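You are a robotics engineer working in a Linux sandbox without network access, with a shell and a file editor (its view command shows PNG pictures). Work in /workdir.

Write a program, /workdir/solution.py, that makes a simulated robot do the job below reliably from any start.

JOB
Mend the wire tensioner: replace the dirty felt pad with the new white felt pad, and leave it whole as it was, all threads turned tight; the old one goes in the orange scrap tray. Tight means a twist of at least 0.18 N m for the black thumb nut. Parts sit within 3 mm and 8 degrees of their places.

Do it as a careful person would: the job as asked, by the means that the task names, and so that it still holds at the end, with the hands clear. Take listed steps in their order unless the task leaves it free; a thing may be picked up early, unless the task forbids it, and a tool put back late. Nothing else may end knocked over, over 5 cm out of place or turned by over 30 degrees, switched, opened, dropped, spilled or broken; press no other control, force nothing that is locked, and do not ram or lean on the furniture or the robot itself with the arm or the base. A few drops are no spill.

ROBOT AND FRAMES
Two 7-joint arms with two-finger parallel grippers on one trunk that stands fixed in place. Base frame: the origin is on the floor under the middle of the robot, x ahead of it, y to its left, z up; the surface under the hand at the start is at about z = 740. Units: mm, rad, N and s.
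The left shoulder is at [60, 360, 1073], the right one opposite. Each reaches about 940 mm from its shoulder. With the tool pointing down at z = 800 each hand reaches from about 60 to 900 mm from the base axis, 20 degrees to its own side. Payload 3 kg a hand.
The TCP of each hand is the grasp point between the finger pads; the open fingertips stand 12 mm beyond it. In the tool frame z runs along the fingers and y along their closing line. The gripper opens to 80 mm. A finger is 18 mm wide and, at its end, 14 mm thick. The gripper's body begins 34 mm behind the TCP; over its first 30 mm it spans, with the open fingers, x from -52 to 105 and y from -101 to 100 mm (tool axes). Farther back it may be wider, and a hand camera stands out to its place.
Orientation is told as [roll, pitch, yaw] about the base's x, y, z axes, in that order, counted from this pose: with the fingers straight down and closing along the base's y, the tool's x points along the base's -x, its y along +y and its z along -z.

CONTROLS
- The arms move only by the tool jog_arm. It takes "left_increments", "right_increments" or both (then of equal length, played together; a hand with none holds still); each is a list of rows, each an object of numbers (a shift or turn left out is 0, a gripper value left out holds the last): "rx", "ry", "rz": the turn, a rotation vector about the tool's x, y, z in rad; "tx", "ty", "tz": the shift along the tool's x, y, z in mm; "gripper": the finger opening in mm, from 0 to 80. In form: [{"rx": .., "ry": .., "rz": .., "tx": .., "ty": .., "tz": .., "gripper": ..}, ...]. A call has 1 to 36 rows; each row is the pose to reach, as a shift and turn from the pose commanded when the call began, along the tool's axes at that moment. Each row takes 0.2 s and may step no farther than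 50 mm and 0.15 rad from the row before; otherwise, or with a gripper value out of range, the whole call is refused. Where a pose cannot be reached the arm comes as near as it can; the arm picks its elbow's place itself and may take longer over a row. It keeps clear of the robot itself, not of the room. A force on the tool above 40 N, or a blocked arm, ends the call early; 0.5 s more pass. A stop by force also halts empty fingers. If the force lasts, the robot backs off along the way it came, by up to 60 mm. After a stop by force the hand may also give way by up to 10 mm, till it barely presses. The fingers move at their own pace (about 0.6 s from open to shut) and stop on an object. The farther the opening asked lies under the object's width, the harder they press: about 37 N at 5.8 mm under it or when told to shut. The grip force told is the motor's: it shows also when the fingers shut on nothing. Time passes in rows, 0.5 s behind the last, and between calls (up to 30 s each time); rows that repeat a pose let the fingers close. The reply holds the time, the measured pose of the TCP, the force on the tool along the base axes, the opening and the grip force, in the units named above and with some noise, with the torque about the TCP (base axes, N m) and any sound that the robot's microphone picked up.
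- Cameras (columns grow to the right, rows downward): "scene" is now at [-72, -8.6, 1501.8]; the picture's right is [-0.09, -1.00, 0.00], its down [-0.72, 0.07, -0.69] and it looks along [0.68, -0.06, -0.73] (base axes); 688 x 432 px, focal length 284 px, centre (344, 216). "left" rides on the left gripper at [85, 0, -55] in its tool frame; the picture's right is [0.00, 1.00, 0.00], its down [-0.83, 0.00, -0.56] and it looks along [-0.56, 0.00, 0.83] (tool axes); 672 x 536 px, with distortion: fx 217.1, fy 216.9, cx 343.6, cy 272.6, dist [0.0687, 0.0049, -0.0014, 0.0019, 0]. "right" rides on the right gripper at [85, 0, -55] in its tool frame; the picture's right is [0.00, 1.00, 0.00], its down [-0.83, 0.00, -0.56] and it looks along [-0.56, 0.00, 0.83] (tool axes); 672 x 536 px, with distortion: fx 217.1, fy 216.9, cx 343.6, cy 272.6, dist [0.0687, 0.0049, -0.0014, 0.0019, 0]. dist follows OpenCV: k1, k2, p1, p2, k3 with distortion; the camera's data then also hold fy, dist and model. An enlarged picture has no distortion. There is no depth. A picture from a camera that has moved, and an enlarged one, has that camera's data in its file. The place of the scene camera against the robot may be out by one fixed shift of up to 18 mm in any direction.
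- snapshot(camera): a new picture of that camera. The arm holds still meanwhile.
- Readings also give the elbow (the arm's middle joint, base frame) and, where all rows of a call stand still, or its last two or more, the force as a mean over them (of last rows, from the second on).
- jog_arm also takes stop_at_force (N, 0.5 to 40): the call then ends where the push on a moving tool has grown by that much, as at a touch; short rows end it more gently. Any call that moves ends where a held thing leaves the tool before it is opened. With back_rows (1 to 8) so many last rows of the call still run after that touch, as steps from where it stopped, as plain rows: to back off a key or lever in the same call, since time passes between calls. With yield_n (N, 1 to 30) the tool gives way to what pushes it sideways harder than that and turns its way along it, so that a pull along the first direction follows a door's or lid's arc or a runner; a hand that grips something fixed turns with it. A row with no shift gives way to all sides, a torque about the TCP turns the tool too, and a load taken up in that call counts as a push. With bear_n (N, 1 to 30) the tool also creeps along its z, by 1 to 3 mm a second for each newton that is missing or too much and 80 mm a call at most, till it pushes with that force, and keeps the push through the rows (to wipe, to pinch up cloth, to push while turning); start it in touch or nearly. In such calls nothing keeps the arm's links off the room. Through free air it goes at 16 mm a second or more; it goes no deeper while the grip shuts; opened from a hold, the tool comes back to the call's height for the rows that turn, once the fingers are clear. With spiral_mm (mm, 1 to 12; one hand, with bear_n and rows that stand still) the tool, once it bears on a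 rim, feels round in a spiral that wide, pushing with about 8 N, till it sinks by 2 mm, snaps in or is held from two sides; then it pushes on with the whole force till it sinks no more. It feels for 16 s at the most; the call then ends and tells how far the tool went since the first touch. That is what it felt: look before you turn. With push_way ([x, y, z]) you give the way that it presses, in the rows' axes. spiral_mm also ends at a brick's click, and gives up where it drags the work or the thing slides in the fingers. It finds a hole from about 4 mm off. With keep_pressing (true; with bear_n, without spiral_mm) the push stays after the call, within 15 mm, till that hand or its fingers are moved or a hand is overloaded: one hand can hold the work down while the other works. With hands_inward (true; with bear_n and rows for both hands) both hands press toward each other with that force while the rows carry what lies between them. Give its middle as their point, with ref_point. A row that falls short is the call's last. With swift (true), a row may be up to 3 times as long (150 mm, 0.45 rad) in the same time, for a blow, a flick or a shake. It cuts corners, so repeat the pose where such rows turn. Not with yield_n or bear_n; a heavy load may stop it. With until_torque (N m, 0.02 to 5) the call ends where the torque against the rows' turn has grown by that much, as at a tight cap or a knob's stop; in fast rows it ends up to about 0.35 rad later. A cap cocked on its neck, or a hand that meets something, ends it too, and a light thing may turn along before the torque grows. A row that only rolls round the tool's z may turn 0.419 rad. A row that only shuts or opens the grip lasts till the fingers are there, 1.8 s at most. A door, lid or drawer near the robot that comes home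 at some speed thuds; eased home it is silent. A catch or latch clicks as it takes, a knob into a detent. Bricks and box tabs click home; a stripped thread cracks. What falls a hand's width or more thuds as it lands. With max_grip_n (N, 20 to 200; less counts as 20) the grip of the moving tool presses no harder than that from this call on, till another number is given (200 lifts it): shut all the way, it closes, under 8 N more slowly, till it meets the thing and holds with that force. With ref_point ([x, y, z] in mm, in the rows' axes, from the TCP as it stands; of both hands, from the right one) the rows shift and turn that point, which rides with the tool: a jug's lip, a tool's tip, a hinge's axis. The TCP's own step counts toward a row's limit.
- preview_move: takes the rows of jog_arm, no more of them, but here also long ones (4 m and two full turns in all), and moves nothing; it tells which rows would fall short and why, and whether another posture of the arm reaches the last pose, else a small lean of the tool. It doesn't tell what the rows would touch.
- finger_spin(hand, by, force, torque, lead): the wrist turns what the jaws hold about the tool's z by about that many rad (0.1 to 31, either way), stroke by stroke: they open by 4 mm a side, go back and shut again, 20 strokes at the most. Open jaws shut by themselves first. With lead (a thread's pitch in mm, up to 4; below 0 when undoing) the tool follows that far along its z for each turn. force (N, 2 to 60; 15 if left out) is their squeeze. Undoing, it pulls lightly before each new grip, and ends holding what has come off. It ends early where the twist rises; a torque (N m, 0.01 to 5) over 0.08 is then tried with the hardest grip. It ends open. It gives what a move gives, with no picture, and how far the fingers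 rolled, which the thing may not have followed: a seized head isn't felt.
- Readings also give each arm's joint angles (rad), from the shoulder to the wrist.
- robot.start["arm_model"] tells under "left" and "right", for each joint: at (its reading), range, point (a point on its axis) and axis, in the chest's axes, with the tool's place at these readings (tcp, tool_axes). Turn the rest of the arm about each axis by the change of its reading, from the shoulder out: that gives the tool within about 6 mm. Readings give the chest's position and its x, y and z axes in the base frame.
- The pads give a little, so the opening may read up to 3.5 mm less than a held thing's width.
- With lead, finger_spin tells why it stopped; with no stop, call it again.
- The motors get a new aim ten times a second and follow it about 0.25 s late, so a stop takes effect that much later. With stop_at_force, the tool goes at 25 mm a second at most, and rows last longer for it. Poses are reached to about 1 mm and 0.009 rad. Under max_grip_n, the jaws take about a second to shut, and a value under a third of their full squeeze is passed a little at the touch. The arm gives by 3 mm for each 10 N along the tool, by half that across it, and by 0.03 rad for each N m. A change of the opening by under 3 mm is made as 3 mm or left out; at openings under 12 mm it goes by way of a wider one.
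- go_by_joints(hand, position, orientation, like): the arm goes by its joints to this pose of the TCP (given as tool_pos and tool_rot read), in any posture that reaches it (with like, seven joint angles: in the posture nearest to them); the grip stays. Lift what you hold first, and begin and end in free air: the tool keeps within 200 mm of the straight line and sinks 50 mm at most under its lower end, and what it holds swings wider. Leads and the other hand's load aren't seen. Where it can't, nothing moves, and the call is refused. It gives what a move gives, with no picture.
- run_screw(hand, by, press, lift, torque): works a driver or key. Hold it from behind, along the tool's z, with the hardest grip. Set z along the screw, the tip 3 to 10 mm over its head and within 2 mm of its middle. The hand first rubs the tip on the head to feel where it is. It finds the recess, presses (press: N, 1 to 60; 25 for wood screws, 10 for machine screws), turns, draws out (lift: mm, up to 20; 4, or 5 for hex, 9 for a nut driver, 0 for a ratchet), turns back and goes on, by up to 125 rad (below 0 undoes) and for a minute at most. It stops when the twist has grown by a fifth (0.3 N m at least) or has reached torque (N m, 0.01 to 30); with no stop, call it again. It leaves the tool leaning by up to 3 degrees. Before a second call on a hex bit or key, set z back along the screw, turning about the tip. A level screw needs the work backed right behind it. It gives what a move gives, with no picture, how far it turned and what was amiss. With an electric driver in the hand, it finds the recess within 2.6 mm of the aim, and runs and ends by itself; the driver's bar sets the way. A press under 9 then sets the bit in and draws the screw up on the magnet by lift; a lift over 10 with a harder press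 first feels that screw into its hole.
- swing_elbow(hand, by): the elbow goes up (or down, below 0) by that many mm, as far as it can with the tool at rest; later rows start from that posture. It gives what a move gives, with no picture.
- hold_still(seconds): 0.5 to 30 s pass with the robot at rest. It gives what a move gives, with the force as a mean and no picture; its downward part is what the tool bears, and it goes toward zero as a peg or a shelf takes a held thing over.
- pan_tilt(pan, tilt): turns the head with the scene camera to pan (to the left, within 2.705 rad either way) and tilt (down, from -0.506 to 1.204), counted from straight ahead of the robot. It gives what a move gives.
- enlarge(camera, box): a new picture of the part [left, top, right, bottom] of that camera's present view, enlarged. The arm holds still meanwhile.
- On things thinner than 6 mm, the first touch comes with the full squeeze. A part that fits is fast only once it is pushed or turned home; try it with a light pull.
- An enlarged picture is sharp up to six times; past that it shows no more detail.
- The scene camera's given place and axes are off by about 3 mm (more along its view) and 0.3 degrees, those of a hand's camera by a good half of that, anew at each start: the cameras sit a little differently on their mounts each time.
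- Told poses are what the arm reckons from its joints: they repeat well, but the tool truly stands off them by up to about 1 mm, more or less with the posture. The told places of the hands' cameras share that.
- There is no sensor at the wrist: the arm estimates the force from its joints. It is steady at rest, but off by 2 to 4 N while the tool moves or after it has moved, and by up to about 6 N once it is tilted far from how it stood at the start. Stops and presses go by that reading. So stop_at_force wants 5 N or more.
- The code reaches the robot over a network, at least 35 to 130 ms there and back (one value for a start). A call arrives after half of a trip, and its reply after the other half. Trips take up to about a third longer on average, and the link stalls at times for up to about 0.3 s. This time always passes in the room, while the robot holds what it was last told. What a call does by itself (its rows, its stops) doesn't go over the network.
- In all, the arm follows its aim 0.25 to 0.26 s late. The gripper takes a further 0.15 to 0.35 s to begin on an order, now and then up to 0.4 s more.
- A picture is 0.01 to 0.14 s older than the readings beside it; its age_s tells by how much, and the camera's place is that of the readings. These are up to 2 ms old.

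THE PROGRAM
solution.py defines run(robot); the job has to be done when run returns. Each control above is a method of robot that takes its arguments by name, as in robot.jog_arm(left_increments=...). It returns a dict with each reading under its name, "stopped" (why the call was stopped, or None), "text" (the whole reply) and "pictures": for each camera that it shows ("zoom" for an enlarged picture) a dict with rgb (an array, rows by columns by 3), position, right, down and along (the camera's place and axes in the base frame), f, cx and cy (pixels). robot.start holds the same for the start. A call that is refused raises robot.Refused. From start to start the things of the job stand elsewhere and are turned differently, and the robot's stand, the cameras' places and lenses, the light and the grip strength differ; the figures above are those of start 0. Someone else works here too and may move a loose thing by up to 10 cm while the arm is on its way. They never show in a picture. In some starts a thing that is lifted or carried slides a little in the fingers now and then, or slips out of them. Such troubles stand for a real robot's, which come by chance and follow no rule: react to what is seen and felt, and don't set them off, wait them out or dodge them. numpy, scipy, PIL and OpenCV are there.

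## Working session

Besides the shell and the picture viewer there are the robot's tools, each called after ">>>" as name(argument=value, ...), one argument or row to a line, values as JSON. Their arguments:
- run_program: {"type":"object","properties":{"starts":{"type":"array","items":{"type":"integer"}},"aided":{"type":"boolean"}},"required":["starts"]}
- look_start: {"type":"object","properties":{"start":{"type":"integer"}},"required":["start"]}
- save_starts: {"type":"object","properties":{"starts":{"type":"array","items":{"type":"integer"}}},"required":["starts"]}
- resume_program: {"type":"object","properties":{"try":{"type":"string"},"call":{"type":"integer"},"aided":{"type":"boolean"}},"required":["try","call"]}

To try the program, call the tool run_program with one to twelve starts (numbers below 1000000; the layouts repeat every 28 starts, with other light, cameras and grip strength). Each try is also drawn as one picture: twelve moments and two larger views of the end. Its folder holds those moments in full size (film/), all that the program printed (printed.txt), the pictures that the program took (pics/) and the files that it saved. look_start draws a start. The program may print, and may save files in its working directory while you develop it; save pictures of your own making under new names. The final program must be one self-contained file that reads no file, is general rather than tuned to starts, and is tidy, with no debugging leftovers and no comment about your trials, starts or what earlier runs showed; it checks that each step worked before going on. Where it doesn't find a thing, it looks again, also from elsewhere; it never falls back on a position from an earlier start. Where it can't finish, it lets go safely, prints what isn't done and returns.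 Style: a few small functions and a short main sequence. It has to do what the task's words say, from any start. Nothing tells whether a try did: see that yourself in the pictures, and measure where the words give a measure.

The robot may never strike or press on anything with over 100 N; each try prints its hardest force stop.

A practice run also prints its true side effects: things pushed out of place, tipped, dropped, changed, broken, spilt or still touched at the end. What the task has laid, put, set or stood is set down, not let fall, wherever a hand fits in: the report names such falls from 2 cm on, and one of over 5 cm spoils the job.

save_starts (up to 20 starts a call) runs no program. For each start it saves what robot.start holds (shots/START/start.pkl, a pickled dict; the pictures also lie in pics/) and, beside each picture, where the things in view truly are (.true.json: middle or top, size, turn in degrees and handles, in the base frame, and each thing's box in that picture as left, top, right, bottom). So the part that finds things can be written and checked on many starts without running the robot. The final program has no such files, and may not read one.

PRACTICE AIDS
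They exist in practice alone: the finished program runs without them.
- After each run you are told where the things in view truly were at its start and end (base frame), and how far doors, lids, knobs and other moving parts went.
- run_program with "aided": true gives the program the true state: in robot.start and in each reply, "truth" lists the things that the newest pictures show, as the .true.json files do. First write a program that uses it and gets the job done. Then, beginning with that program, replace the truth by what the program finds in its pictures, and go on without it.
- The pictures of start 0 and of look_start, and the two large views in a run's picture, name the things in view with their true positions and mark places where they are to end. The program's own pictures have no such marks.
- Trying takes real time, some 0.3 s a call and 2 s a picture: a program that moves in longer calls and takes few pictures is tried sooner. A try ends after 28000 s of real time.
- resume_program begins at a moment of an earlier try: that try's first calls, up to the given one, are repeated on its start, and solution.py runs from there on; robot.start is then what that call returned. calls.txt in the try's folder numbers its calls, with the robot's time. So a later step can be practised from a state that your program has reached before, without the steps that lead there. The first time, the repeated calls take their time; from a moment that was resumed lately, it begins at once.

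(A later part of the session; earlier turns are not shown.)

```bash
cd /workdir; ls runs/011_start0; cat > vis.py <<'E'
from collections import namedtuple

import cv2
import numpy as np
from scipy.spatial.transform import Rotation

UP = np.array([0.0, 0.0, 1.0])
Round = namedtuple("Round", "name radius height chamfer")


class View:
    """A picture with its camera."""

    def __init__(self, picture, shift=0.0):
        self.rgb = np.ascontiguousarray(picture["rgb"])
        self.origin = np.asarray(picture["position"], float) + shift
        self.axes = np.array([picture["right"], picture["down"], picture["along"]], float)
        self.focal = np.array([picture["f"], picture.get("fy", picture["f"])])
        self.centre = np.array([picture["cx"], picture["cy"]]) - 0.5
        self.dist = picture.get("dist")
        self.soft = cv2.GaussianBlur(np.sqrt(self.rgb.astype(np.float32)), (0, 0), 1.0)

    def project(self, points):
        cam = (np.asarray(points, float) - self.origin) @ self.axes.T
        xy = cam[..., :2] / np.maximum(cam[..., 2:], 1e-3)
        if self.dist is not None:
            k1, k2, p1, p2, k3 = self.dist
            x, y = np.moveaxis(np.clip(xy, -5, 5), -1, 0)
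            r2 = x * x + y * y
            gain = 1 + r2 * (k1 + r2 * (k2 + r2 * k3))
            xy = np.stack([x * gain + 2 * p1 * x * y + p2 * (r2 + 2 * x * x),
                           y * gain + p1 * (r2 + 2 * y * y) + 2 * p2 * x * y], -1)
        return xy * self.focal + self.centre

    def shows(self, pixels, margin=2):
        size = np.array(self.rgb.shape[1::-1]) - 1
        return np.all((pixels >= margin) & (pixels <= size - margin), -1)


def sample(image, pixels):
    """Bilinear lookup at a two-dimensional array of pixel positions."""
    return cv2.remap(image, pixels.astype(np.float32), None, cv2.INTER_LINEAR, borderMode=cv2.BORDER_REPLICATE)


def outline(part, foot, axis, eye, count=64):
    """Points on the silhouette of a chamfered cylinder, and the silhouette's direction at each."""
    _, radius, height, chamfer = part
    front = (eye - foot) - axis * ((eye - foot) @ axis)
    distance = np.linalg.norm(front)
    front = front / distance
    side = np.cross(axis, front)
    angle = (np.arange(count) + 0.5) * 2 * np.pi / count
    out = np.outer(np.cos(angle), front) + np.outer(np.sin(angle), side)
    facing = distance * np.cos(angle) - radius
    above = (eye - foot) @ axis - height / 2
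    upper = facing * above < 0
    on_face = np.abs(facing) > abs(above)
    rise = np.where(on_face, 0.0, chamfer)
    points = (foot + out * (radius - chamfer * on_face)[:, None]
              + np.outer(np.where(upper, height - rise, rise), axis))
    tangents = np.cross(axis, out)
    if distance > radius:
        levels = np.arange(chamfer + 0.5, height - chamfer, 1.5)
        along = radius / distance
        for sign in (-1, 1):
            edge = foot + radius * (along * front + sign * np.sqrt(1 - along ** 2) * side)
            points = np.vstack([points, edge + np.outer(levels, axis)])
            tangents = np.vstack([tangents, np.tile(axis, (len(levels), 1))])
    return points, tangents


def hidden(points, eye, solids):
    """Which points lie behind one of the solids (each a test for points inside it)."""
    way = eye - points
    way /= np.linalg.norm(way, axis=1, keepdims=True)
    probes = points[:, None] + way[:, None] * np.arange(0.5, 60, 1.0)[:, None]
    blocked = np.zeros(len(points), bool)
    for inside in solids:
        blocked |= inside(probes).any(1)
    return blocked


def cylinder(part, foot, axis=UP, grow=0.4):
    def inside(points):
        rise = (points - foot) @ axis
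        spread = ((points - foot) ** 2).sum(-1) - rise ** 2
        return (rise > 0.3) & (rise < part.height + grow) & (spread < (part.radius + grow) ** 2)
    return inside


def find_edges(view, points, tangents, reach):
    """For each model point: the edge's pixel within `reach` mm, its normal and its contrast."""
    pixels = view.project(points)
    along = view.project(points + 0.1 * tangents) - pixels
    normals = along[:, ::-1] * [1, -1] / np.maximum(np.linalg.norm(along, axis=1, keepdims=True), 1e-9)
    scale = view.focal[0] / np.median((points - view.origin) @ view.axes[2])
    steps = np.arange(-np.ceil(reach * scale) - 2, np.ceil(reach * scale) + 3)
    lines = pixels[:, None] + normals[:, None] * steps[:, None]
    sideways = normals[:, None, ::-1] * [1, -1]
    profile = sum(sample(view.soft, lines + k * sideways) for k in (-3, -1.5, 0, 1.5, 3)) / 5
    slope = np.linalg.norm(profile[:, 2:] - profile[:, :-2], axis=-1)
    steps = steps[1:-1]
    peak = (slope[:, 1:-1] >= slope[:, :-2]) & (slope[:, 1:-1] > slope[:, 2:])
    merit = peak * np.sqrt(slope[:, 1:-1]) * np.exp(-0.7 * (steps[1:-1] / (reach * scale)) ** 2)
    best = merit.argmax(1) + 1
    before, top, after = (slope[np.arange(len(best)), best + k] for k in (-1, 0, 1))
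    offset = steps[best] + np.clip(0.5 * (before - after) / np.minimum(before - 2 * top + after, -1e-6), -1, 1)
    contrast = top * (merit.max(1) > 0) * view.shows(pixels, 4)
    return pixels + normals * offset[:, None], normals / scale, contrast


def fit_edges(views, model, start, spread, reaches=(2.0, 1.2, 0.8, 0.5, 0.5), prior=None):
    """Adjust the parameters of model(params, view) -> (points, tangents, solids) to the edges in the views.

    Returns the parameters and the share of the visible outline that lies on an edge."""
    params = np.array(start, float)
    prior = params.copy() if prior is None else np.asarray(prior, float)
    spread = np.asarray(spread, float)
    share = 0.0
    for reach in reaches:
        rows, misses, contrasts = [], [], []
        for view in views:
            points, tangents, solids, motion = model(params, view)
            seen = view.shows(view.project(points), 4) & ~hidden(points, view.origin, solids)
            if seen.sum() < 8:
                continue
            points, tangents, motion = points[seen], tangents[seen], motion[:, seen]
            target, normals, contrast = find_edges(view, points, tangents, reach)
            pixels = view.project(points)
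            rows.append(((view.project(points + 0.01 * motion) - pixels) * normals).sum(-1).T / 0.01)
            misses.append(((target - pixels) * normals).sum(-1))
            contrasts.append(contrast)
        if not rows:
            return params, 0.0
        rows, misses, contrasts = np.vstack(rows), np.concatenate(misses), np.concatenate(contrasts)
        step = np.zeros(len(params))
        for _ in range(8):
            left = misses - rows @ step
            weight = np.clip(contrasts / 0.8, 0, 1) ** 2 / (1 + (left / (0.25 * reach)) ** 2) ** 2 / 0.5 ** 2
            normal = rows.T @ (rows * weight[:, None]) + np.diag(spread ** -2)
            step = np.linalg.solve(normal, rows.T @ (weight * misses) + (prior - params) / spread ** 2)
        params += step
        share = np.mean((np.abs(misses - rows @ step) < 0.25) & (contrasts > 0.25))
    return params, share
E
cat > t1.py <<'E'
import pickle,sys
from vis import *
from PIL import Image
ST=[(Round('pink',17,8,.6),26),(Round('pad',19,8.7,.6),34),(Round('brass',17,9,.6),42.7),(Round('bush',10,14,.6),51.7),(Round('nut',13,14,.8),65.7)]
def fingers(d):
    def inside(p):
        q=(p-d['pos'])@d['rot']
        return (abs(q[...,0])<10.5)&(abs(q[...,1])>d['gap']/2-.5)&(q[...,2]<13)&(abs(q[...,1])<d['gap']/2+15+np.maximum(-q[...,2],0)*1.2)
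    return inside
def stack_edges(p,view,sol,parts=ST):
    P,T=[],[]
    for i,(part,z) in enumerate(parts):
        a,b=outline(part,p+UP*z,UP,view.origin)
        h=hidden(a,view.origin,[cylinder(q,p+UP*zz) for j,(q,zz) in enumerate(parts) if j>i])
        P.append(a[~h]);T.append(b[~h])
    P=np.vstack(P); return P,np.vstack(T),sol,np.broadcast_to(np.eye(3)[:,None],(3,len(P),3))
def draw(view,pts,sol=[],col=(0,255,0),im=None):
    im=view.rgb.copy() if im is None else im
    for u in view.project(pts[~hidden(pts,view.origin,sol)]):
        if view.shows(u): cv2.circle(im,(int(u[0]*16),int(u[1]*16)),12,col,-1,cv2.LINE_AA,4)
    return im
if __name__=='__main__':
  for s in (0,3,8,12):
    D=pickle.load(open(f'runs/011_start{s}/data.pkl','rb'))
    for k,d in enumerate(D):
        if d['tag']!='stack': continue
        v=View(d['pic']); n=[t for t in d['truth'] if t['name']=='black thumb nut'][0]['centre']
        p0=np.array([n[0],n[1],740.])
        p,sh=fit_edges([v],lambda p,v:stack_edges(p,v,[fingers(d)]),p0,[10,10,10],(2,2,1.2,.8,.5,.5))
        e=p-p0; print(s,d['side'],np.round(d['pos'][2]),np.round(e,2),'tool',np.round(e@d['rot'],2),round(sh,2),'told',np.round((v.origin-d['pos'])@d['rot']-[85,0,-55],1))
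        if s==8 and k==5: Image.fromarray(draw(v,stack_edges(p,v,[])[0],[fingers(d)])).resize((1344,1076),Image.LANCZOS).save('pics/m.png')
E
python3 t1.py
```

```text
calls.txt
data.pkl
film
film.png
pics
printed.txt
solution.py
0 left 850.0 [ 0.59  0.37 -2.04] tool [-0.59  0.37  2.04] 0.84 told [1.  0.8 0. ]
0 left 822.0 [ 0.5   0.31 -2.23] tool [-0.5   0.31  2.23] 0.85 told [1.  0.8 0.2]
0 left 851.0 [-1.18 -0.72 -2.05] tool [-0.65 -1.21  2.06] 0.88 told [ 0.7 -0.6  0.2]
0 left 821.0 [-1.24 -0.67 -2.31] tool [-0.59 -1.27  2.32] 0.88 told [ 0.7 -0.7 -0.1]
0 left 850.0 [ 0.52  1.36 -2.07] tool [-1.34  0.57  2.07] 0.85 told [0.3 0.9 0.1]
0 right 850.0 [-1.35 -2.57  3.47] tool [ 1.35 -2.57 -3.47] 0.85 told [-0.5 -1.  -1.6]
0 right 822.0 [-1.12 -2.42  3.17] tool [ 1.12 -2.43 -3.16] 0.85 told [-0.8 -0.9 -1.4]
0 right 850.0 [ 2.09 -2.86  3.34] tool [ 2.7  -2.27 -3.35] 0.86 told [ 1.2 -1.1 -1.4]
0 right 822.0 [ 1.91 -2.64  3.15] tool [ 2.49 -2.09 -3.15] 0.85 told [ 1.2 -0.8 -1.4]
0 right 850.0 [-1.87 -0.84  3.16] tool [ 0.69 -1.94 -3.15] 0.85 told [-1.1 -0.5 -1.2]
3 left 851.0 [-3.41  0.58  5.08] tool [ 3.43  0.57 -5.07] 0.85 told [-0.5 -0.4 -0.3]
3 left 822.0 [-3.55  0.59  4.82] tool [ 3.55  0.6  -4.82] 0.88 told [-0.2 -0.3  0.1]
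3 left 850.0 [1.46 3.27 4.88] tool [ 3.14  1.68 -4.89] 0.81 told [-0.3  0.5 -0.1]
3 left 822.0 [1.55 3.22 5.04] tool [ 3.14  1.79 -5.01] 0.86 told [-0.5  0.4 -0.2]
3 left 850.0 [-3.54 -2.7   4.81] tool [ 4.38  0.69 -4.82] 0.85 told [-0.1 -0.4 -0. ]
3 right 850.0 [-1.05  0.74  2.83] tool [ 1.05  0.73 -2.83] 0.86 told [ 0.4  0.8 -0.9]
3 right 822.0 [-1.31  0.71  2.44] tool [ 1.31  0.7  -2.44] 0.89 told [ 0.9  0.8 -0.7]
3 right 850.0 [0.02 0.43 2.63] tool [-0.44  0.02 -2.62] 0.88 told [-0.7  0.7 -0.5]
3 right 821.0 [0.09 0.6  2.78] tool [-0.6  -0.03 -2.78] 0.88 told [-0.6  0.6 -1.2]
3 right 850.0 [-1.51  1.28  2.65] tool [ 1.95 -0.2  -2.66] 0.85 told [ 0.8  0.  -0.9]
8 left 850.0 [-2.67 -1.27  1.02] tool [ 2.67 -1.27 -1.02] 0.84 told [ 0.7 -0.8  0.1]
8 left 822.0 [-2.62 -1.36  1.11] tool [ 2.63 -1.34 -1.11] 0.84 told [ 0.4 -0.5 -0.3]
8 left 850.0 [-2.18  1.24  1.14] tool [ 1.39 -2.09 -1.13] 0.86 told [-0.4 -0.7  0. ]
8 left 822.0 [-1.83  1.02  1.06] tool [ 1.15 -1.75 -1.08] 0.86 told [-0.7 -0.5 -0.3]
8 left 850.0 [-1.55 -2.48  1.26] tool [ 2.86 -0.62 -1.25] 0.84 told [ 0.8 -0.2 -0. ]
8 right 850.0 [-0.51  2.06  1.61] tool [ 0.51  2.06 -1.61] 0.84 told [-0.7  0.7 -1.1]
8 right 822.0 [-0.39  2.16  1.72] tool [ 0.39  2.16 -1.72] 0.87 told [-0.8  0.9 -1.7]
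8 right 850.0 [-0.76  0.32  1.86] tool [-0.26  0.79 -1.86] 0.84 told [-0.7 -1.1 -1.4]
8 right 822.0 [-0.98  0.15  1.88] tool [-0.08  0.99 -1.88] 0.84 told [-0.7 -1.  -1.6]
8 right 850.0 [0.89 2.31 2.01] tool [ 1.04  2.25 -2.01] 0.84 told [ 0.1  1.1 -1.7]
12 left 850.0 [ 3.61  0.66 -2.68] tool [-3.61  0.66  2.68] 0.33 told [-0.6  0.8  0.1]
12 left 822.0 [ 3.7   0.59 -2.12] tool [-3.7   0.61  2.11] 0.36 told [-0.5  0.7  0.4]
12 left 850.0 [ 0.34 -1.9   0.76] tool [-1.92  0.21 -0.76] 0.86 told [0.5 0.5 0.1]
12 left 822.0 [ 0.37 -1.59  0.67] tool [-1.61  0.25 -0.67] 0.86 told [0.9 0.6 0. ]
12 left 851.0 [ 2.87  2.34 -2.15] tool [-3.68 -0.44  2.14] 0.35 told [-0.6  0.2 -0. ]
12 right 850.0 [-1.92 -0.75  4.28] tool [ 1.91 -0.75 -4.28] 0.83 told [ 1.1 -0.7 -1.4]
12 right 823.0 [-1.99 -0.9   4.04] tool [ 2.02 -0.89 -4.03] 0.86 told [ 1.1 -0.6 -1.1]
12 right 850.0 [-0.66 -1.35  4.38] tool [ 1.37  0.58 -4.39] 0.83 told [ 0.3  0.8 -1.4]
12 right 821.0 [-0.62 -1.53  4.21] tool [ 1.58  0.5  -4.21] 0.86 told [ 0.7  0.9 -1.5]
12 right 850.0 [-2.05  0.19  4.54] tool [ 1.55 -1.32 -4.55] 0.85 told [ 0.5 -0.8 -1.7]
```

View /workdir/pics/m.png

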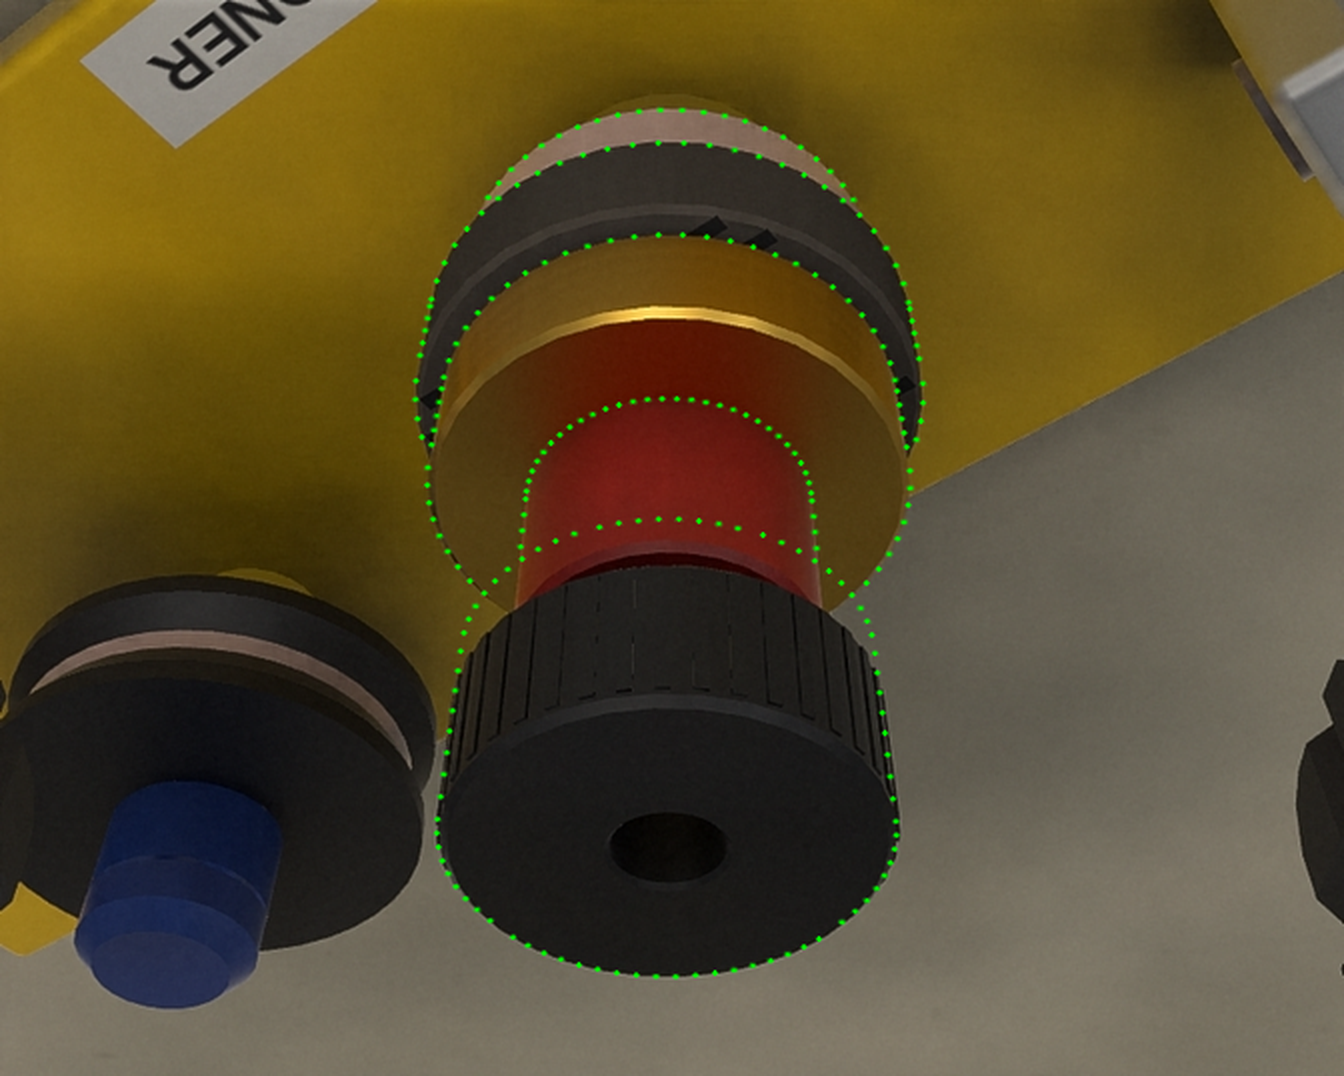

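```bash
cd /workdir; python3 - <<'E'
import pickle,numpy as np
from PIL import Image
ims=[]
for s in (0,3,8,12):
    D=pickle.load(open(f'runs/011_start{s}/data.pkl','rb'))
    F=[d for d in D if d['tag']=='fingers']
    for k in (2,5): ims.append(F[k]['pic']['rgb'][110:430])
    print([d['gap'] for d in F],F[0]['pic']['rgb'].shape,F[0]['pic']['f'])
Image.fromarray(np.vstack([np.hstack(ims[i*2:i*2+2]) for i in range(4)])).save('pics/m.png')
E
```

```text
[80.1, 80.1, 80.1, 80.1, 80.1, 80.1] (538, 672, 3) 521.9
[80.0, 80.0, 80.0, 80.0, 80.0, 80.0] (538, 672, 3) 521.9
[79.9, 79.9, 79.9, 79.9, 79.9, 79.9] (538, 672, 3) 521.9
[80.1, 80.1, 80.1, 80.1, 80.1, 80.1] (538, 672, 3) 521.9
```

View /workdir/pics/m.png

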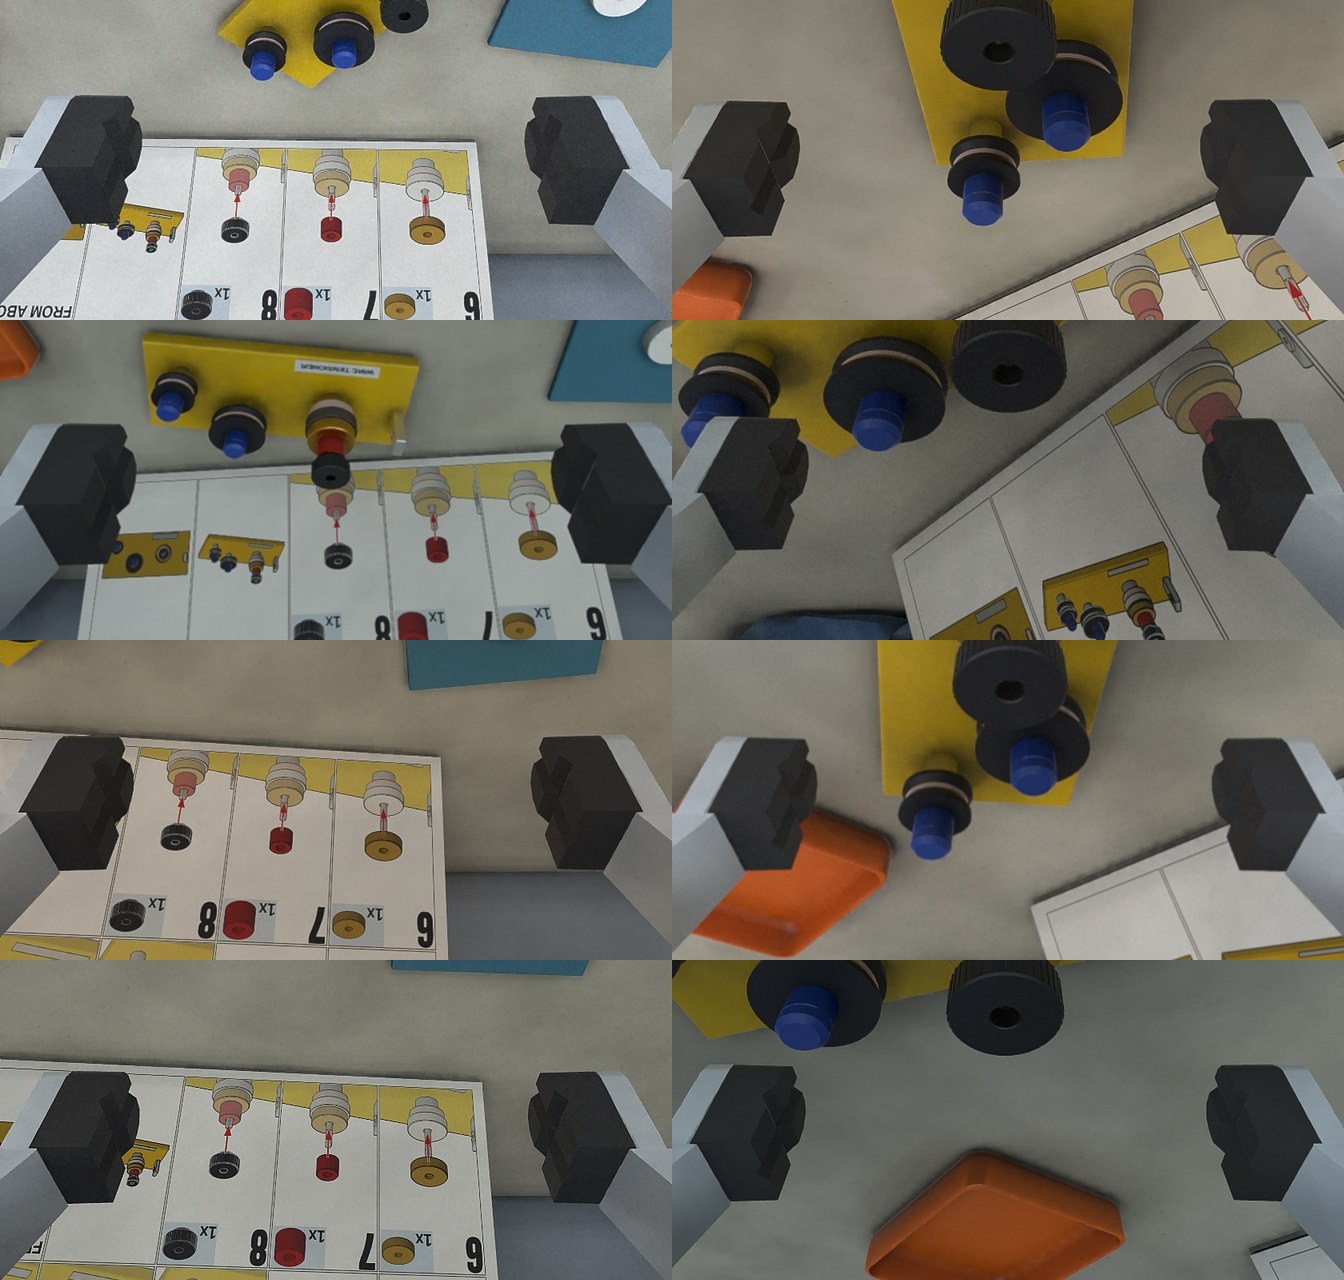

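```bash
cd /workdir; cat > t2.py <<'E'
import pickle,sys
from vis import *
from t1 import fingers,stack_edges,draw
from PIL import Image
ST=[(Round('pink',17,8,.6),26),(Round('pad',19,8.7,.6),34),(Round('brass',17,9,.6),42.7),(Round('bush',10,14,.6),51.7),(Round('nut',13,10,.8),69.7)]
MOUNT=np.array([85,0,-55.])
def mk(d,shift=np.zeros(3)):
    v=View(d['pic']); v.origin=d['pos']+d['rot']@(MOUNT+shift); return v
def search(view,points,tangents,offsets,d):
    px=view.project(points); al=view.project(points+.1*tangents)-px
    n=al[:,::-1]*[1,-1]/np.linalg.norm(al,axis=1,keepdims=True)
    scale=view.focal[0]/np.median((points-view.origin)@view.axes[2])
    P=view.project(points[None]+offsets[:,None])
    c=np.linalg.norm(sample(view.soft,P+n*d*scale)-sample(view.soft,P-n*d*scale),axis=-1)
    sc=np.minimum(c,3).mean(1)
    return offsets[sc.argmax()],sc.max()
G0=np.array([9,12,-3.5,8.2,7.6,-9.])  # front x, tip z, top z, outer y, link y, back x
def pad_edges(gap,G):
    xf,zt,zu,yo,yl,xb=G
    segs=[((xf,2.5,zt),(xf,7,zt)),((xf,yo,zt-1.5),(xf,yo,zu+1)),((xf-1.5,yl,zu),(xb+1,yl,zu)),((xb,1,zu),(xb,6.5,zu))]
    P,T=[],[]
    for s in (-1,1):
        for a,b in segs:
            a=(np.array(a)+[0,gap/2,0])*[1,s,1]; b=(np.array(b)+[0,gap/2,0])*[1,s,1]
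            P.append(np.linspace(a,b,12)); T.append(np.tile((b-a)/np.linalg.norm(b-a),(12,1)))
    return np.vstack(P),np.vstack(T)
def calib(d,G):
    v=mk(d); P,T=pad_edges(d['gap'],G); P=d['pos']+P@d['rot'].T; T=T@d['rot'].T
    g=np.mgrid[-7:7.1:.7,-7:7.1:.7,-7:7.1:1.4].reshape(3,-1).T@v.axes
    o,sc=search(v,P,T,g,.6)
    p,sh=fit_edges([v],lambda p,v:(P+p,T,[],np.broadcast_to(np.eye(3)[:,None],(3,len(P),3))),o,[10]*3,(1.5,1,.6,.5))
    return -p@d['rot'],sh,(v,P+p)
if __name__=='__main__':
  res=[]
  for s in (0,3,8,12):
    D=pickle.load(open(f'runs/011_start{s}/data.pkl','rb'))
    for side in ('left','right'):
        E=[];RR=[]
        for d in D:
            if d['tag']!='stack' or d['side']!=side: continue
            v=mk(d); n=[t for t in d['truth'] if t['name']=='black thumb nut'][0]['centre']
            p0=np.array([n[0],n[1],740.])
            P,T,_,_=stack_edges(p0,v,[],ST)
            o,sc=search(v,P,T,np.mgrid[-7:7.1:.7,-7:7.1:.7,0:1].reshape(3,-1).T@v.axes,.6)
            p,sh=fit_edges([v],lambda p,v:stack_edges(p,v,[fingers(d)],ST),p0+o,[10,10,10],(2,2,1.2,.8,.5,.5))
            E.append(p-p0);RR.append(d['rot'])
            if sh<.8: print('bad',sh)
        A=np.vstack([np.hstack([np.eye(3)[:,:2],-R]) for R in RR]); x,*_=np.linalg.lstsq(A,np.concatenate(E),rcond=None)
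        print(s,side,'P err',np.round(x[:2],2),'mount',np.round(x[2:],2),'res',np.round(np.std(A@x-np.concatenate(E)),2),end=' | ')
        for d in D:
            if d['tag']=='fingers' and d['side']==side:
                m,sh,(v,P)=calib(d,G0); print(np.round(m-x[2:],2),round(sh,2),end=' ')
        print(); res.append((d,x[2:]))
  Image.fromarray(draw(v,P)).resize((1344,1076),Image.LANCZOS).crop((0,350,1344,750)).save('pics/m.png')
E
python3 t2.py
```

```text
0 left P err [-0.01  0.16] mount [ 1.54  0.55 -2.11] res 0.12 | [ 0.23 -0.09  2.71] 0.49 [ 0.08 -0.05  2.67] 0.55 [ 0.12 -0.08  2.71] 0.55 
0 right P err [-0.29  0.1 ] mount [-1.55  1.53  1.87] res 0.1 | [-1.12  0.03  2.41] 0.51 [-1.14  0.12  2.43] 0.51 [-1.37 -0.19  2.49] 0.74 
3 left P err [-0.05 -0.55] mount [-3.94 -1.41  4.67] res 0.21 | [ 2.4  -2.07  0.21] 0.56 [ 2.35 -2.01  0.24] 0.46 [ 2.8  -2.35 -0.07] 0.58 
3 right P err [0.07 0.59] mount [-0.69  0.66  1.8 ] res 0.13 | [-1.22  0.06  1.  ] 0.76 [-1.23 -0.02  1.01] 0.74 [-1.23  0.03  1.06] 0.73 
8 left P err [-0.49  0.09] mount [-1.69  0.79  1.02] res 0.14 | [-0.1  -0.01  2.22] 0.49 [0.09 0.05 2.24] 0.62 [-1.42 -0.04  2.28] 0.74 
8 right P err [-0.56  0.03] mount [-0.58 -1.35  0.3 ] res 0.13 | [-1.63  0.12  2.53] 0.83 [-1.66  0.14  2.54] 0.74 [-1.62  0.08  2.63] 0.74 
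12 left P err [0.23 0.24] mount [2.63 0.56 0.93] res 0.12 | [-1.42 -0.13  2.42] 0.75 [-1.43 -0.21  2.41] 0.75 [-1.42 -0.11  2.45] 0.74 
12 right P err [-0.03  0.04] mount [-0.94  0.32  2.87] res 0.11 | [-1.39 -0.03  1.96] 0.75 [-0.57  0.67  2.5 ] 0.52 [-1.41  0.16  1.92] 0.74 
```

View /workdir/pics/m.png

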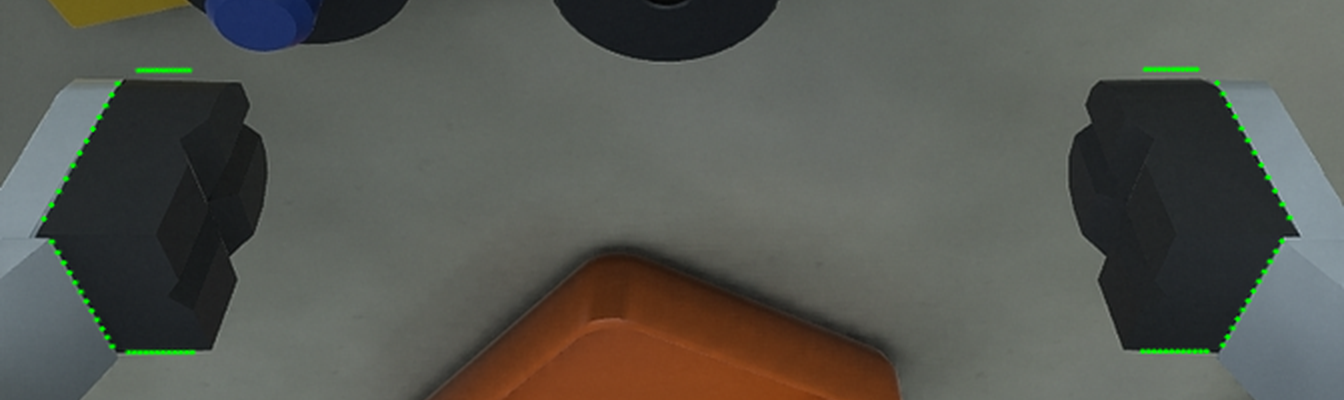

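```bash
cd /workdir; cat > t3.py <<'E'
from t2 import *
M={(0,'left'):[1.54,.55,-2.11],(0,'right'):[-1.55,1.53,1.87],(3,'left'):[-3.94,-1.41,4.67],(3,'right'):[-.69,.66,1.8],(8,'left'):[-1.69,.79,1.02],(8,'right'):[-.58,-1.35,.3],(12,'left'):[2.63,.56,.93],(12,'right'):[-.94,.32,2.87]}
V=[];DD=[]
for s in (0,3,8,12):
    for d in pickle.load(open(f'runs/011_start{s}/data.pkl','rb')):
        if d['tag']=='fingers':
            v=mk(d,np.array(M[s,d['side']])); v.d=d; d['key']=(s,d['side']); V.append(v)
def model(G,v):
    d=v.d; P,T=pad_edges(d['gap'],G)
    mo=np.array([(pad_edges(d['gap'],G+np.eye(6)[i]*.01)[0]-P)/.01 for i in range(6)])
    return d['pos']+P@d['rot'].T,T@d['rot'].T,[],mo@d['rot'].T
G,sh=fit_edges(V,model,G0+[0,-2,-1,0,0,0],[.3,5,5,5,5,5],(3,3,2,1.5,1,1,.7,.7))
print(np.round(G,2),sh)
for v in V:
    m,sh,_=calib(v.d,G); print(v.d['key'],np.round(m-M[v.d['key']],2),round(sh,2),end='\n' if v is V[-1] or V.index(v)%2 else ' | ')
E
python3 t3.py
```

```text
[  8.96   9.68  -2.23   9.11  11.32 -14.1 ] 0.6840958605664488
(0, 'left') [0.11 0.05 0.26] 0.84 | (0, 'right') [-0.04 -0.14  0.3 ] 0.67
(0, 'left') [0.06 0.05 0.37] 0.75 | (0, 'left') [0.1  0.   0.33] 0.8
(0, 'right') [-0.04 -0.04  0.33] 0.66 | (0, 'right') [ 0.02 -0.21  0.28] 0.84
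(3, 'left') [-0.02  0.12  0.06] 0.96 | (3, 'right') [ 0.24  0.06 -1.34] 0.94
(3, 'left') [0.02 0.15 0.09] 0.89 | (3, 'left') [-0.09  0.09 -0.01] 0.9
(3, 'right') [ 0.19 -0.03 -1.36] 0.93 | (3, 'right') [ 0.21  0.03 -1.28] 0.91
(8, 'left') [-0.07 -0.01 -0.21] 0.91 | (8, 'right') [-0.19  0.08  0.12] 0.91
(8, 'left') [-0.03  0.05 -0.17] 0.9 | (8, 'left') [ 0.01 -0.01 -0.1 ] 0.92
(8, 'right') [-0.18  0.1   0.14] 0.92 | (8, 'right') [-0.15  0.07  0.28] 0.92
(12, 'left') [ 0.04 -0.08  0.04] 0.88 | (12, 'right') [ 0.01 -0.06 -0.29] 0.93
(12, 'left') [ 0.03 -0.19 -0.04] 0.8 | (12, 'left') [ 0.03 -0.02  0.18] 0.76
(12, 'right') [ 0.03  0.2  -0.32] 0.92 | (12, 'right') [-0.03  0.18 -0.4 ] 0.92
```

```bash
cd /workdir; cat > t4.py <<'E'
from t2 import *
from scipy.optimize import least_squares
M={(0,'left'):[1.54,.55,-2.11],(0,'right'):[-1.55,1.53,1.87],(3,'left'):[-3.94,-1.41,4.67],(3,'right'):[-.69,.66,1.8],(8,'left'):[-1.69,.79,1.02],(8,'right'):[-.58,-1.35,.3],(12,'left'):[2.63,.56,.93],(12,'right'):[-.94,.32,2.87]}
keys=list(M); V=[]
for s in (0,3,8,12):
    for d in pickle.load(open(f'runs/011_start{s}/data.pkl','rb')):
        if d['tag']=='fingers':
            v=mk(d); v.d=d; d['key']=keys.index((s,d['side'])); V.append(v)
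# mean camera rotation error is absorbed; per-camera roll, pitch, yaw get a prior
def edges(gap,G):
    zt,yo1,yo2,yl1,yl2,zb=G
    segs=[((9,2.5,zt),(9,7,zt)),((9,yo1,8),(9,yo2,-4.5)),((7.5,yl1,-5.6),(-8,yl2,-5.6)),((-9,1,zb),(-9,6.5,zb))]
    P,T=[],[]
    for s in (-1,1):
        for a,b in segs:
            a=(np.array(a)+[0,gap/2,0])*[1,s,1]; b=(np.array(b)+[0,gap/2,0])*[1,s,1]
            P.append(np.linspace(a,b,12)); T.append(np.tile((b-a)/np.linalg.norm(b-a),(12,1)))
    return np.vstack(P),np.vstack(T)
def model(p,v):
    d=v.d; k=d['key']; G=p[:6]; P,T=edges(d['gap'],G)
    mo=np.zeros((len(p),len(P),3))
    mo[:6]=[(edges(d['gap'],G+np.eye(6)[i]*.01)[0]-P)/.01 for i in range(6)]
    mo[6+3*k:9+3*k]=-np.eye(3)[:,None]
    return d['pos']+(P-p[6+3*k:9+3*k])@d['rot'].T,T@d['rot'].T,[],mo@d['rot'].T
p0=np.r_[[9.5,8.5,8.5,8,8,-5.6],np.concatenate([M[k] for k in keys])]
p,sh=fit_edges(V,model,p0,np.r_[[5]*6,np.tile([.15,.15,.7],8)],(2,2,1.5,1,1,.7,.7,.5))
print(np.round(p[:6],2),sh); print(np.round((p-p0)[6:].reshape(-1,3),2).tolist())
for v in V[::3]:
    P,T,_,_=model(p,v); tg,n,c=find_edges(v,P,T,.6); m=((tg-v.project(P))*n).sum(1)
    print(keys[v.d['key']],np.round(np.median(m.reshape(8,12),1),2),np.round(np.median(c.reshape(8,12),1),1))
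E
python3 t4.py
```

```text
[ 9.72  9.09  9.12  7.74  7.73 -4.93] 0.9677980852915579
[[0.05, -0.02, 0.46], [0.0, -0.08, 0.31], [0.0, 0.12, -0.01], [0.12, 0.02, -1.16], [-0.03, 0.0, 0.0], [-0.14, 0.09, 0.31], [0.01, -0.12, 0.21], [-0.0, 0.11, -0.25]]
(0, 'left') [-0.08 -0.03  0.06 -0.03 -0.13 -0.08  0.06 -0.15] [4.5 7.2 5.3 2.1 4.  6.3 5.3 3.6]
(0, 'left') [-0.02  0.01  0.05  0.01 -0.06 -0.05  0.05 -0.06] [5.1 6.7 5.9 6.5 2.7 6.  4.7 6. ]
(3, 'left') [ 0.13  0.01 -0.13  0.14  0.03 -0.02 -0.    0.06] [3.8 5.8 4.4 7.5 3.5 5.4 4.5 3.9]
(3, 'left') [-0.   -0.03 -0.    0.09  0.06  0.02 -0.03  0.12] [4.8 5.3 4.4 0.6 4.3 4.7 4.  5.3]
(8, 'left') [-0.2   0.    0.02 -0.01  0.05  0.04 -0.01  0.17] [2.9 6.8 5.8 8.4 3.  5.8 5.2 5.4]
(8, 'left') [ 0.03  0.01 -0.03  0.12 -0.05  0.02  0.06  0.02] [5.  6.1 5.3 4.5 4.7 5.7 4.3 2.9]
(12, 'left') [-0.2  -0.02  0.08 -0.03  0.   -0.06  0.04 -0.1 ] [6.5 7.2 5.3 6.6 4.  6.2 4.9 5.1]
(12, 'left') [-0.18 -0.07  0.03 -0.02 -0.08 -0.1   0.05 -0.18] [5.4 6.3 5.9 6.7 5.4 5.7 4.7 5.7]
```

```bash
cd /workdir; cat > t5.py <<'E'
import json,pickle
from vis import *
from PIL import Image
def load(p,shift):
    c=json.load(open(p+'.json')); c['rgb']=np.array(Image.open(p+'.png').convert('RGB')); v=View(c); 
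    yaw=np.arctan2(v.axes[2,1],v.axes[2,0]); R=Rotation.from_euler('z',yaw).as_matrix()@np.diag([-1,1,-1.])
    v.origin=v.origin-[-.85,.6,0]+R@shift; return v
m=np.array([1.59,.53,-1.65])
from scipy.optimize import least_squares
A=load('runs/003_start0/pics/005_left',m);B=load('runs/003_start0/pics/008_left',m)
Rp=Rotation.from_euler('z',-41,degrees=True).as_matrix()
for nm,a,b in [('guide',(410,226),(428,258)),('corner',(352,146),(353,153)),('corner2',(438,235),(458,259))]:
    r=least_squares(lambda p:np.r_[A.project(p)-a,B.project(p)-b],[580,120,780]); print(nm,np.round((r.x-[603,98,740])@Rp,1),np.round(r.fun,1))
D=pickle.load(open('runs/011_start0/data.pkl','rb'))
import t2
W=[t2.mk(d,m if d['side']=='left' else np.array([-1.55,1.45,2.2])) for d in D if d['tag'] in('wide','survey')]
ims=[]
for v in [A,B]+W[1::2]:
    im=v.rgb.copy()
    def box(x0,x1,y0,y1,z,col):
        c=np.array([[x0,y0,z],[x1,y0,z],[x1,y1,z],[x0,y1,z],[x0,y0,z]]); P=np.vstack([np.linspace(c[i],c[i+1],20) for i in range(4)])
        for u in v.project(P@Rp.T+[603,98,740]): cv2.circle(im,(int(u[0]*16),int(u[1]*16)),10,col,-1,cv2.LINE_AA,4)
    box(-60,140,-45,45,12,(0,255,0)); box(-55,-49,-7,7,48,(255,0,0))
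    ims.append(im[90:400,170:510])
Image.fromarray(np.vstack([np.hstack(ims[:2]),np.hstack(ims[2:])])).resize((1360,1240),Image.LANCZOS).save('pics/m.png')
# colours
rows={}
for s in range(28):
    st=pickle.load(open(f'shots/{s}/start.pkl','rb'))
    for c in('left','right'):
        v=View(st['pictures'][c]); th={t['name']:t for t in json.load(open(f'shots/{s}/pics/000_{c}.true.json'))['things'] if 'centre' in t}
        ref=np.median(v.rgb[:300].reshape(-1,3),0)
        def add(n,p):
            u=v.project(p)
            if v.shows(u,10) and u[1]<320:
                col=(v.rgb[int(round(u[1])),int(round(u[0]))]+4.)/(ref+4)
                rows.setdefault(n,[]).append(np.log([col[0]/col[1],col[2]/col[1],col[1]]))
        for n,offs in [('tensioner plate',[(20,-35,-25),(90,30,-25),(-85,-35,-25)]),('white felt pad',[(10,0,5),(-10,0,5)]),('spares board',[(40,40,3),(-40,40,3)]),('orange scrap tray',[(0,0,-7),(20,20,-7)]),('black thumb nut',[(8,0,7),(-8,0,7)]),('blue axle cap',[(0,0,7)])]:
            if n in th:
                R=Rotation.from_euler('z',th[n]['yaw'],degrees=True).as_matrix()
                for o in offs: add(n,th[n]['centre']+R@o)
        rows.setdefault('ref',[]).append(ref)
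        for x in (400,500):
            for y in (-380,380): add('bench',np.array([x,y,740.]))
for n,r in rows.items(): print(n,len(r),np.round(np.percentile(r,[3,50,97],axis=0).T,2).tolist())
E
python3 t5.py
```

```text
guide [-53.3   5.   47.3] [-0.5  0.3  0.4 -0.2]
corner [-59.3 -43.7   7.3] [-0.1  0.   0.1 -0. ]
corner2 [-59.3  44.8  12.4] [ 0.1 -0.1 -0.1  0.1]
tensioner plate 159 [[0.12, 0.16, 0.19], [-1.79, -1.32, -0.64], [-0.16, 0.02, 0.14]]
white felt pad 89 [[-0.04, -0.02, -0.01], [0.03, 0.06, 0.08], [0.18, 0.28, 0.35]]
spares board 85 [[-0.57, -0.51, -0.46], [0.21, 0.24, 0.26], [-0.49, -0.39, -0.32]]
black thumb nut 102 [[-0.09, -0.04, 0.01], [-0.01, 0.13, 0.18], [-1.32, -1.14, -0.85]]
blue axle cap 51 [[-0.61, -0.42, -0.14], [0.4, 0.79, 0.87], [-0.98, -0.79, -0.42]]
ref 56 [[108.25, 127.5, 151.7], [111.3, 125.0, 146.0], [97.6, 114.5, 135.0]]
bench 90 [[-0.03, -0.01, 0.01], [-0.02, 0.01, 0.03], [-0.1, 0.02, 0.16]]
orange scrap tray 98 [[0.67, 0.72, 0.75], [-0.94, -0.74, -0.58], [-0.69, -0.56, -0.43]]
```

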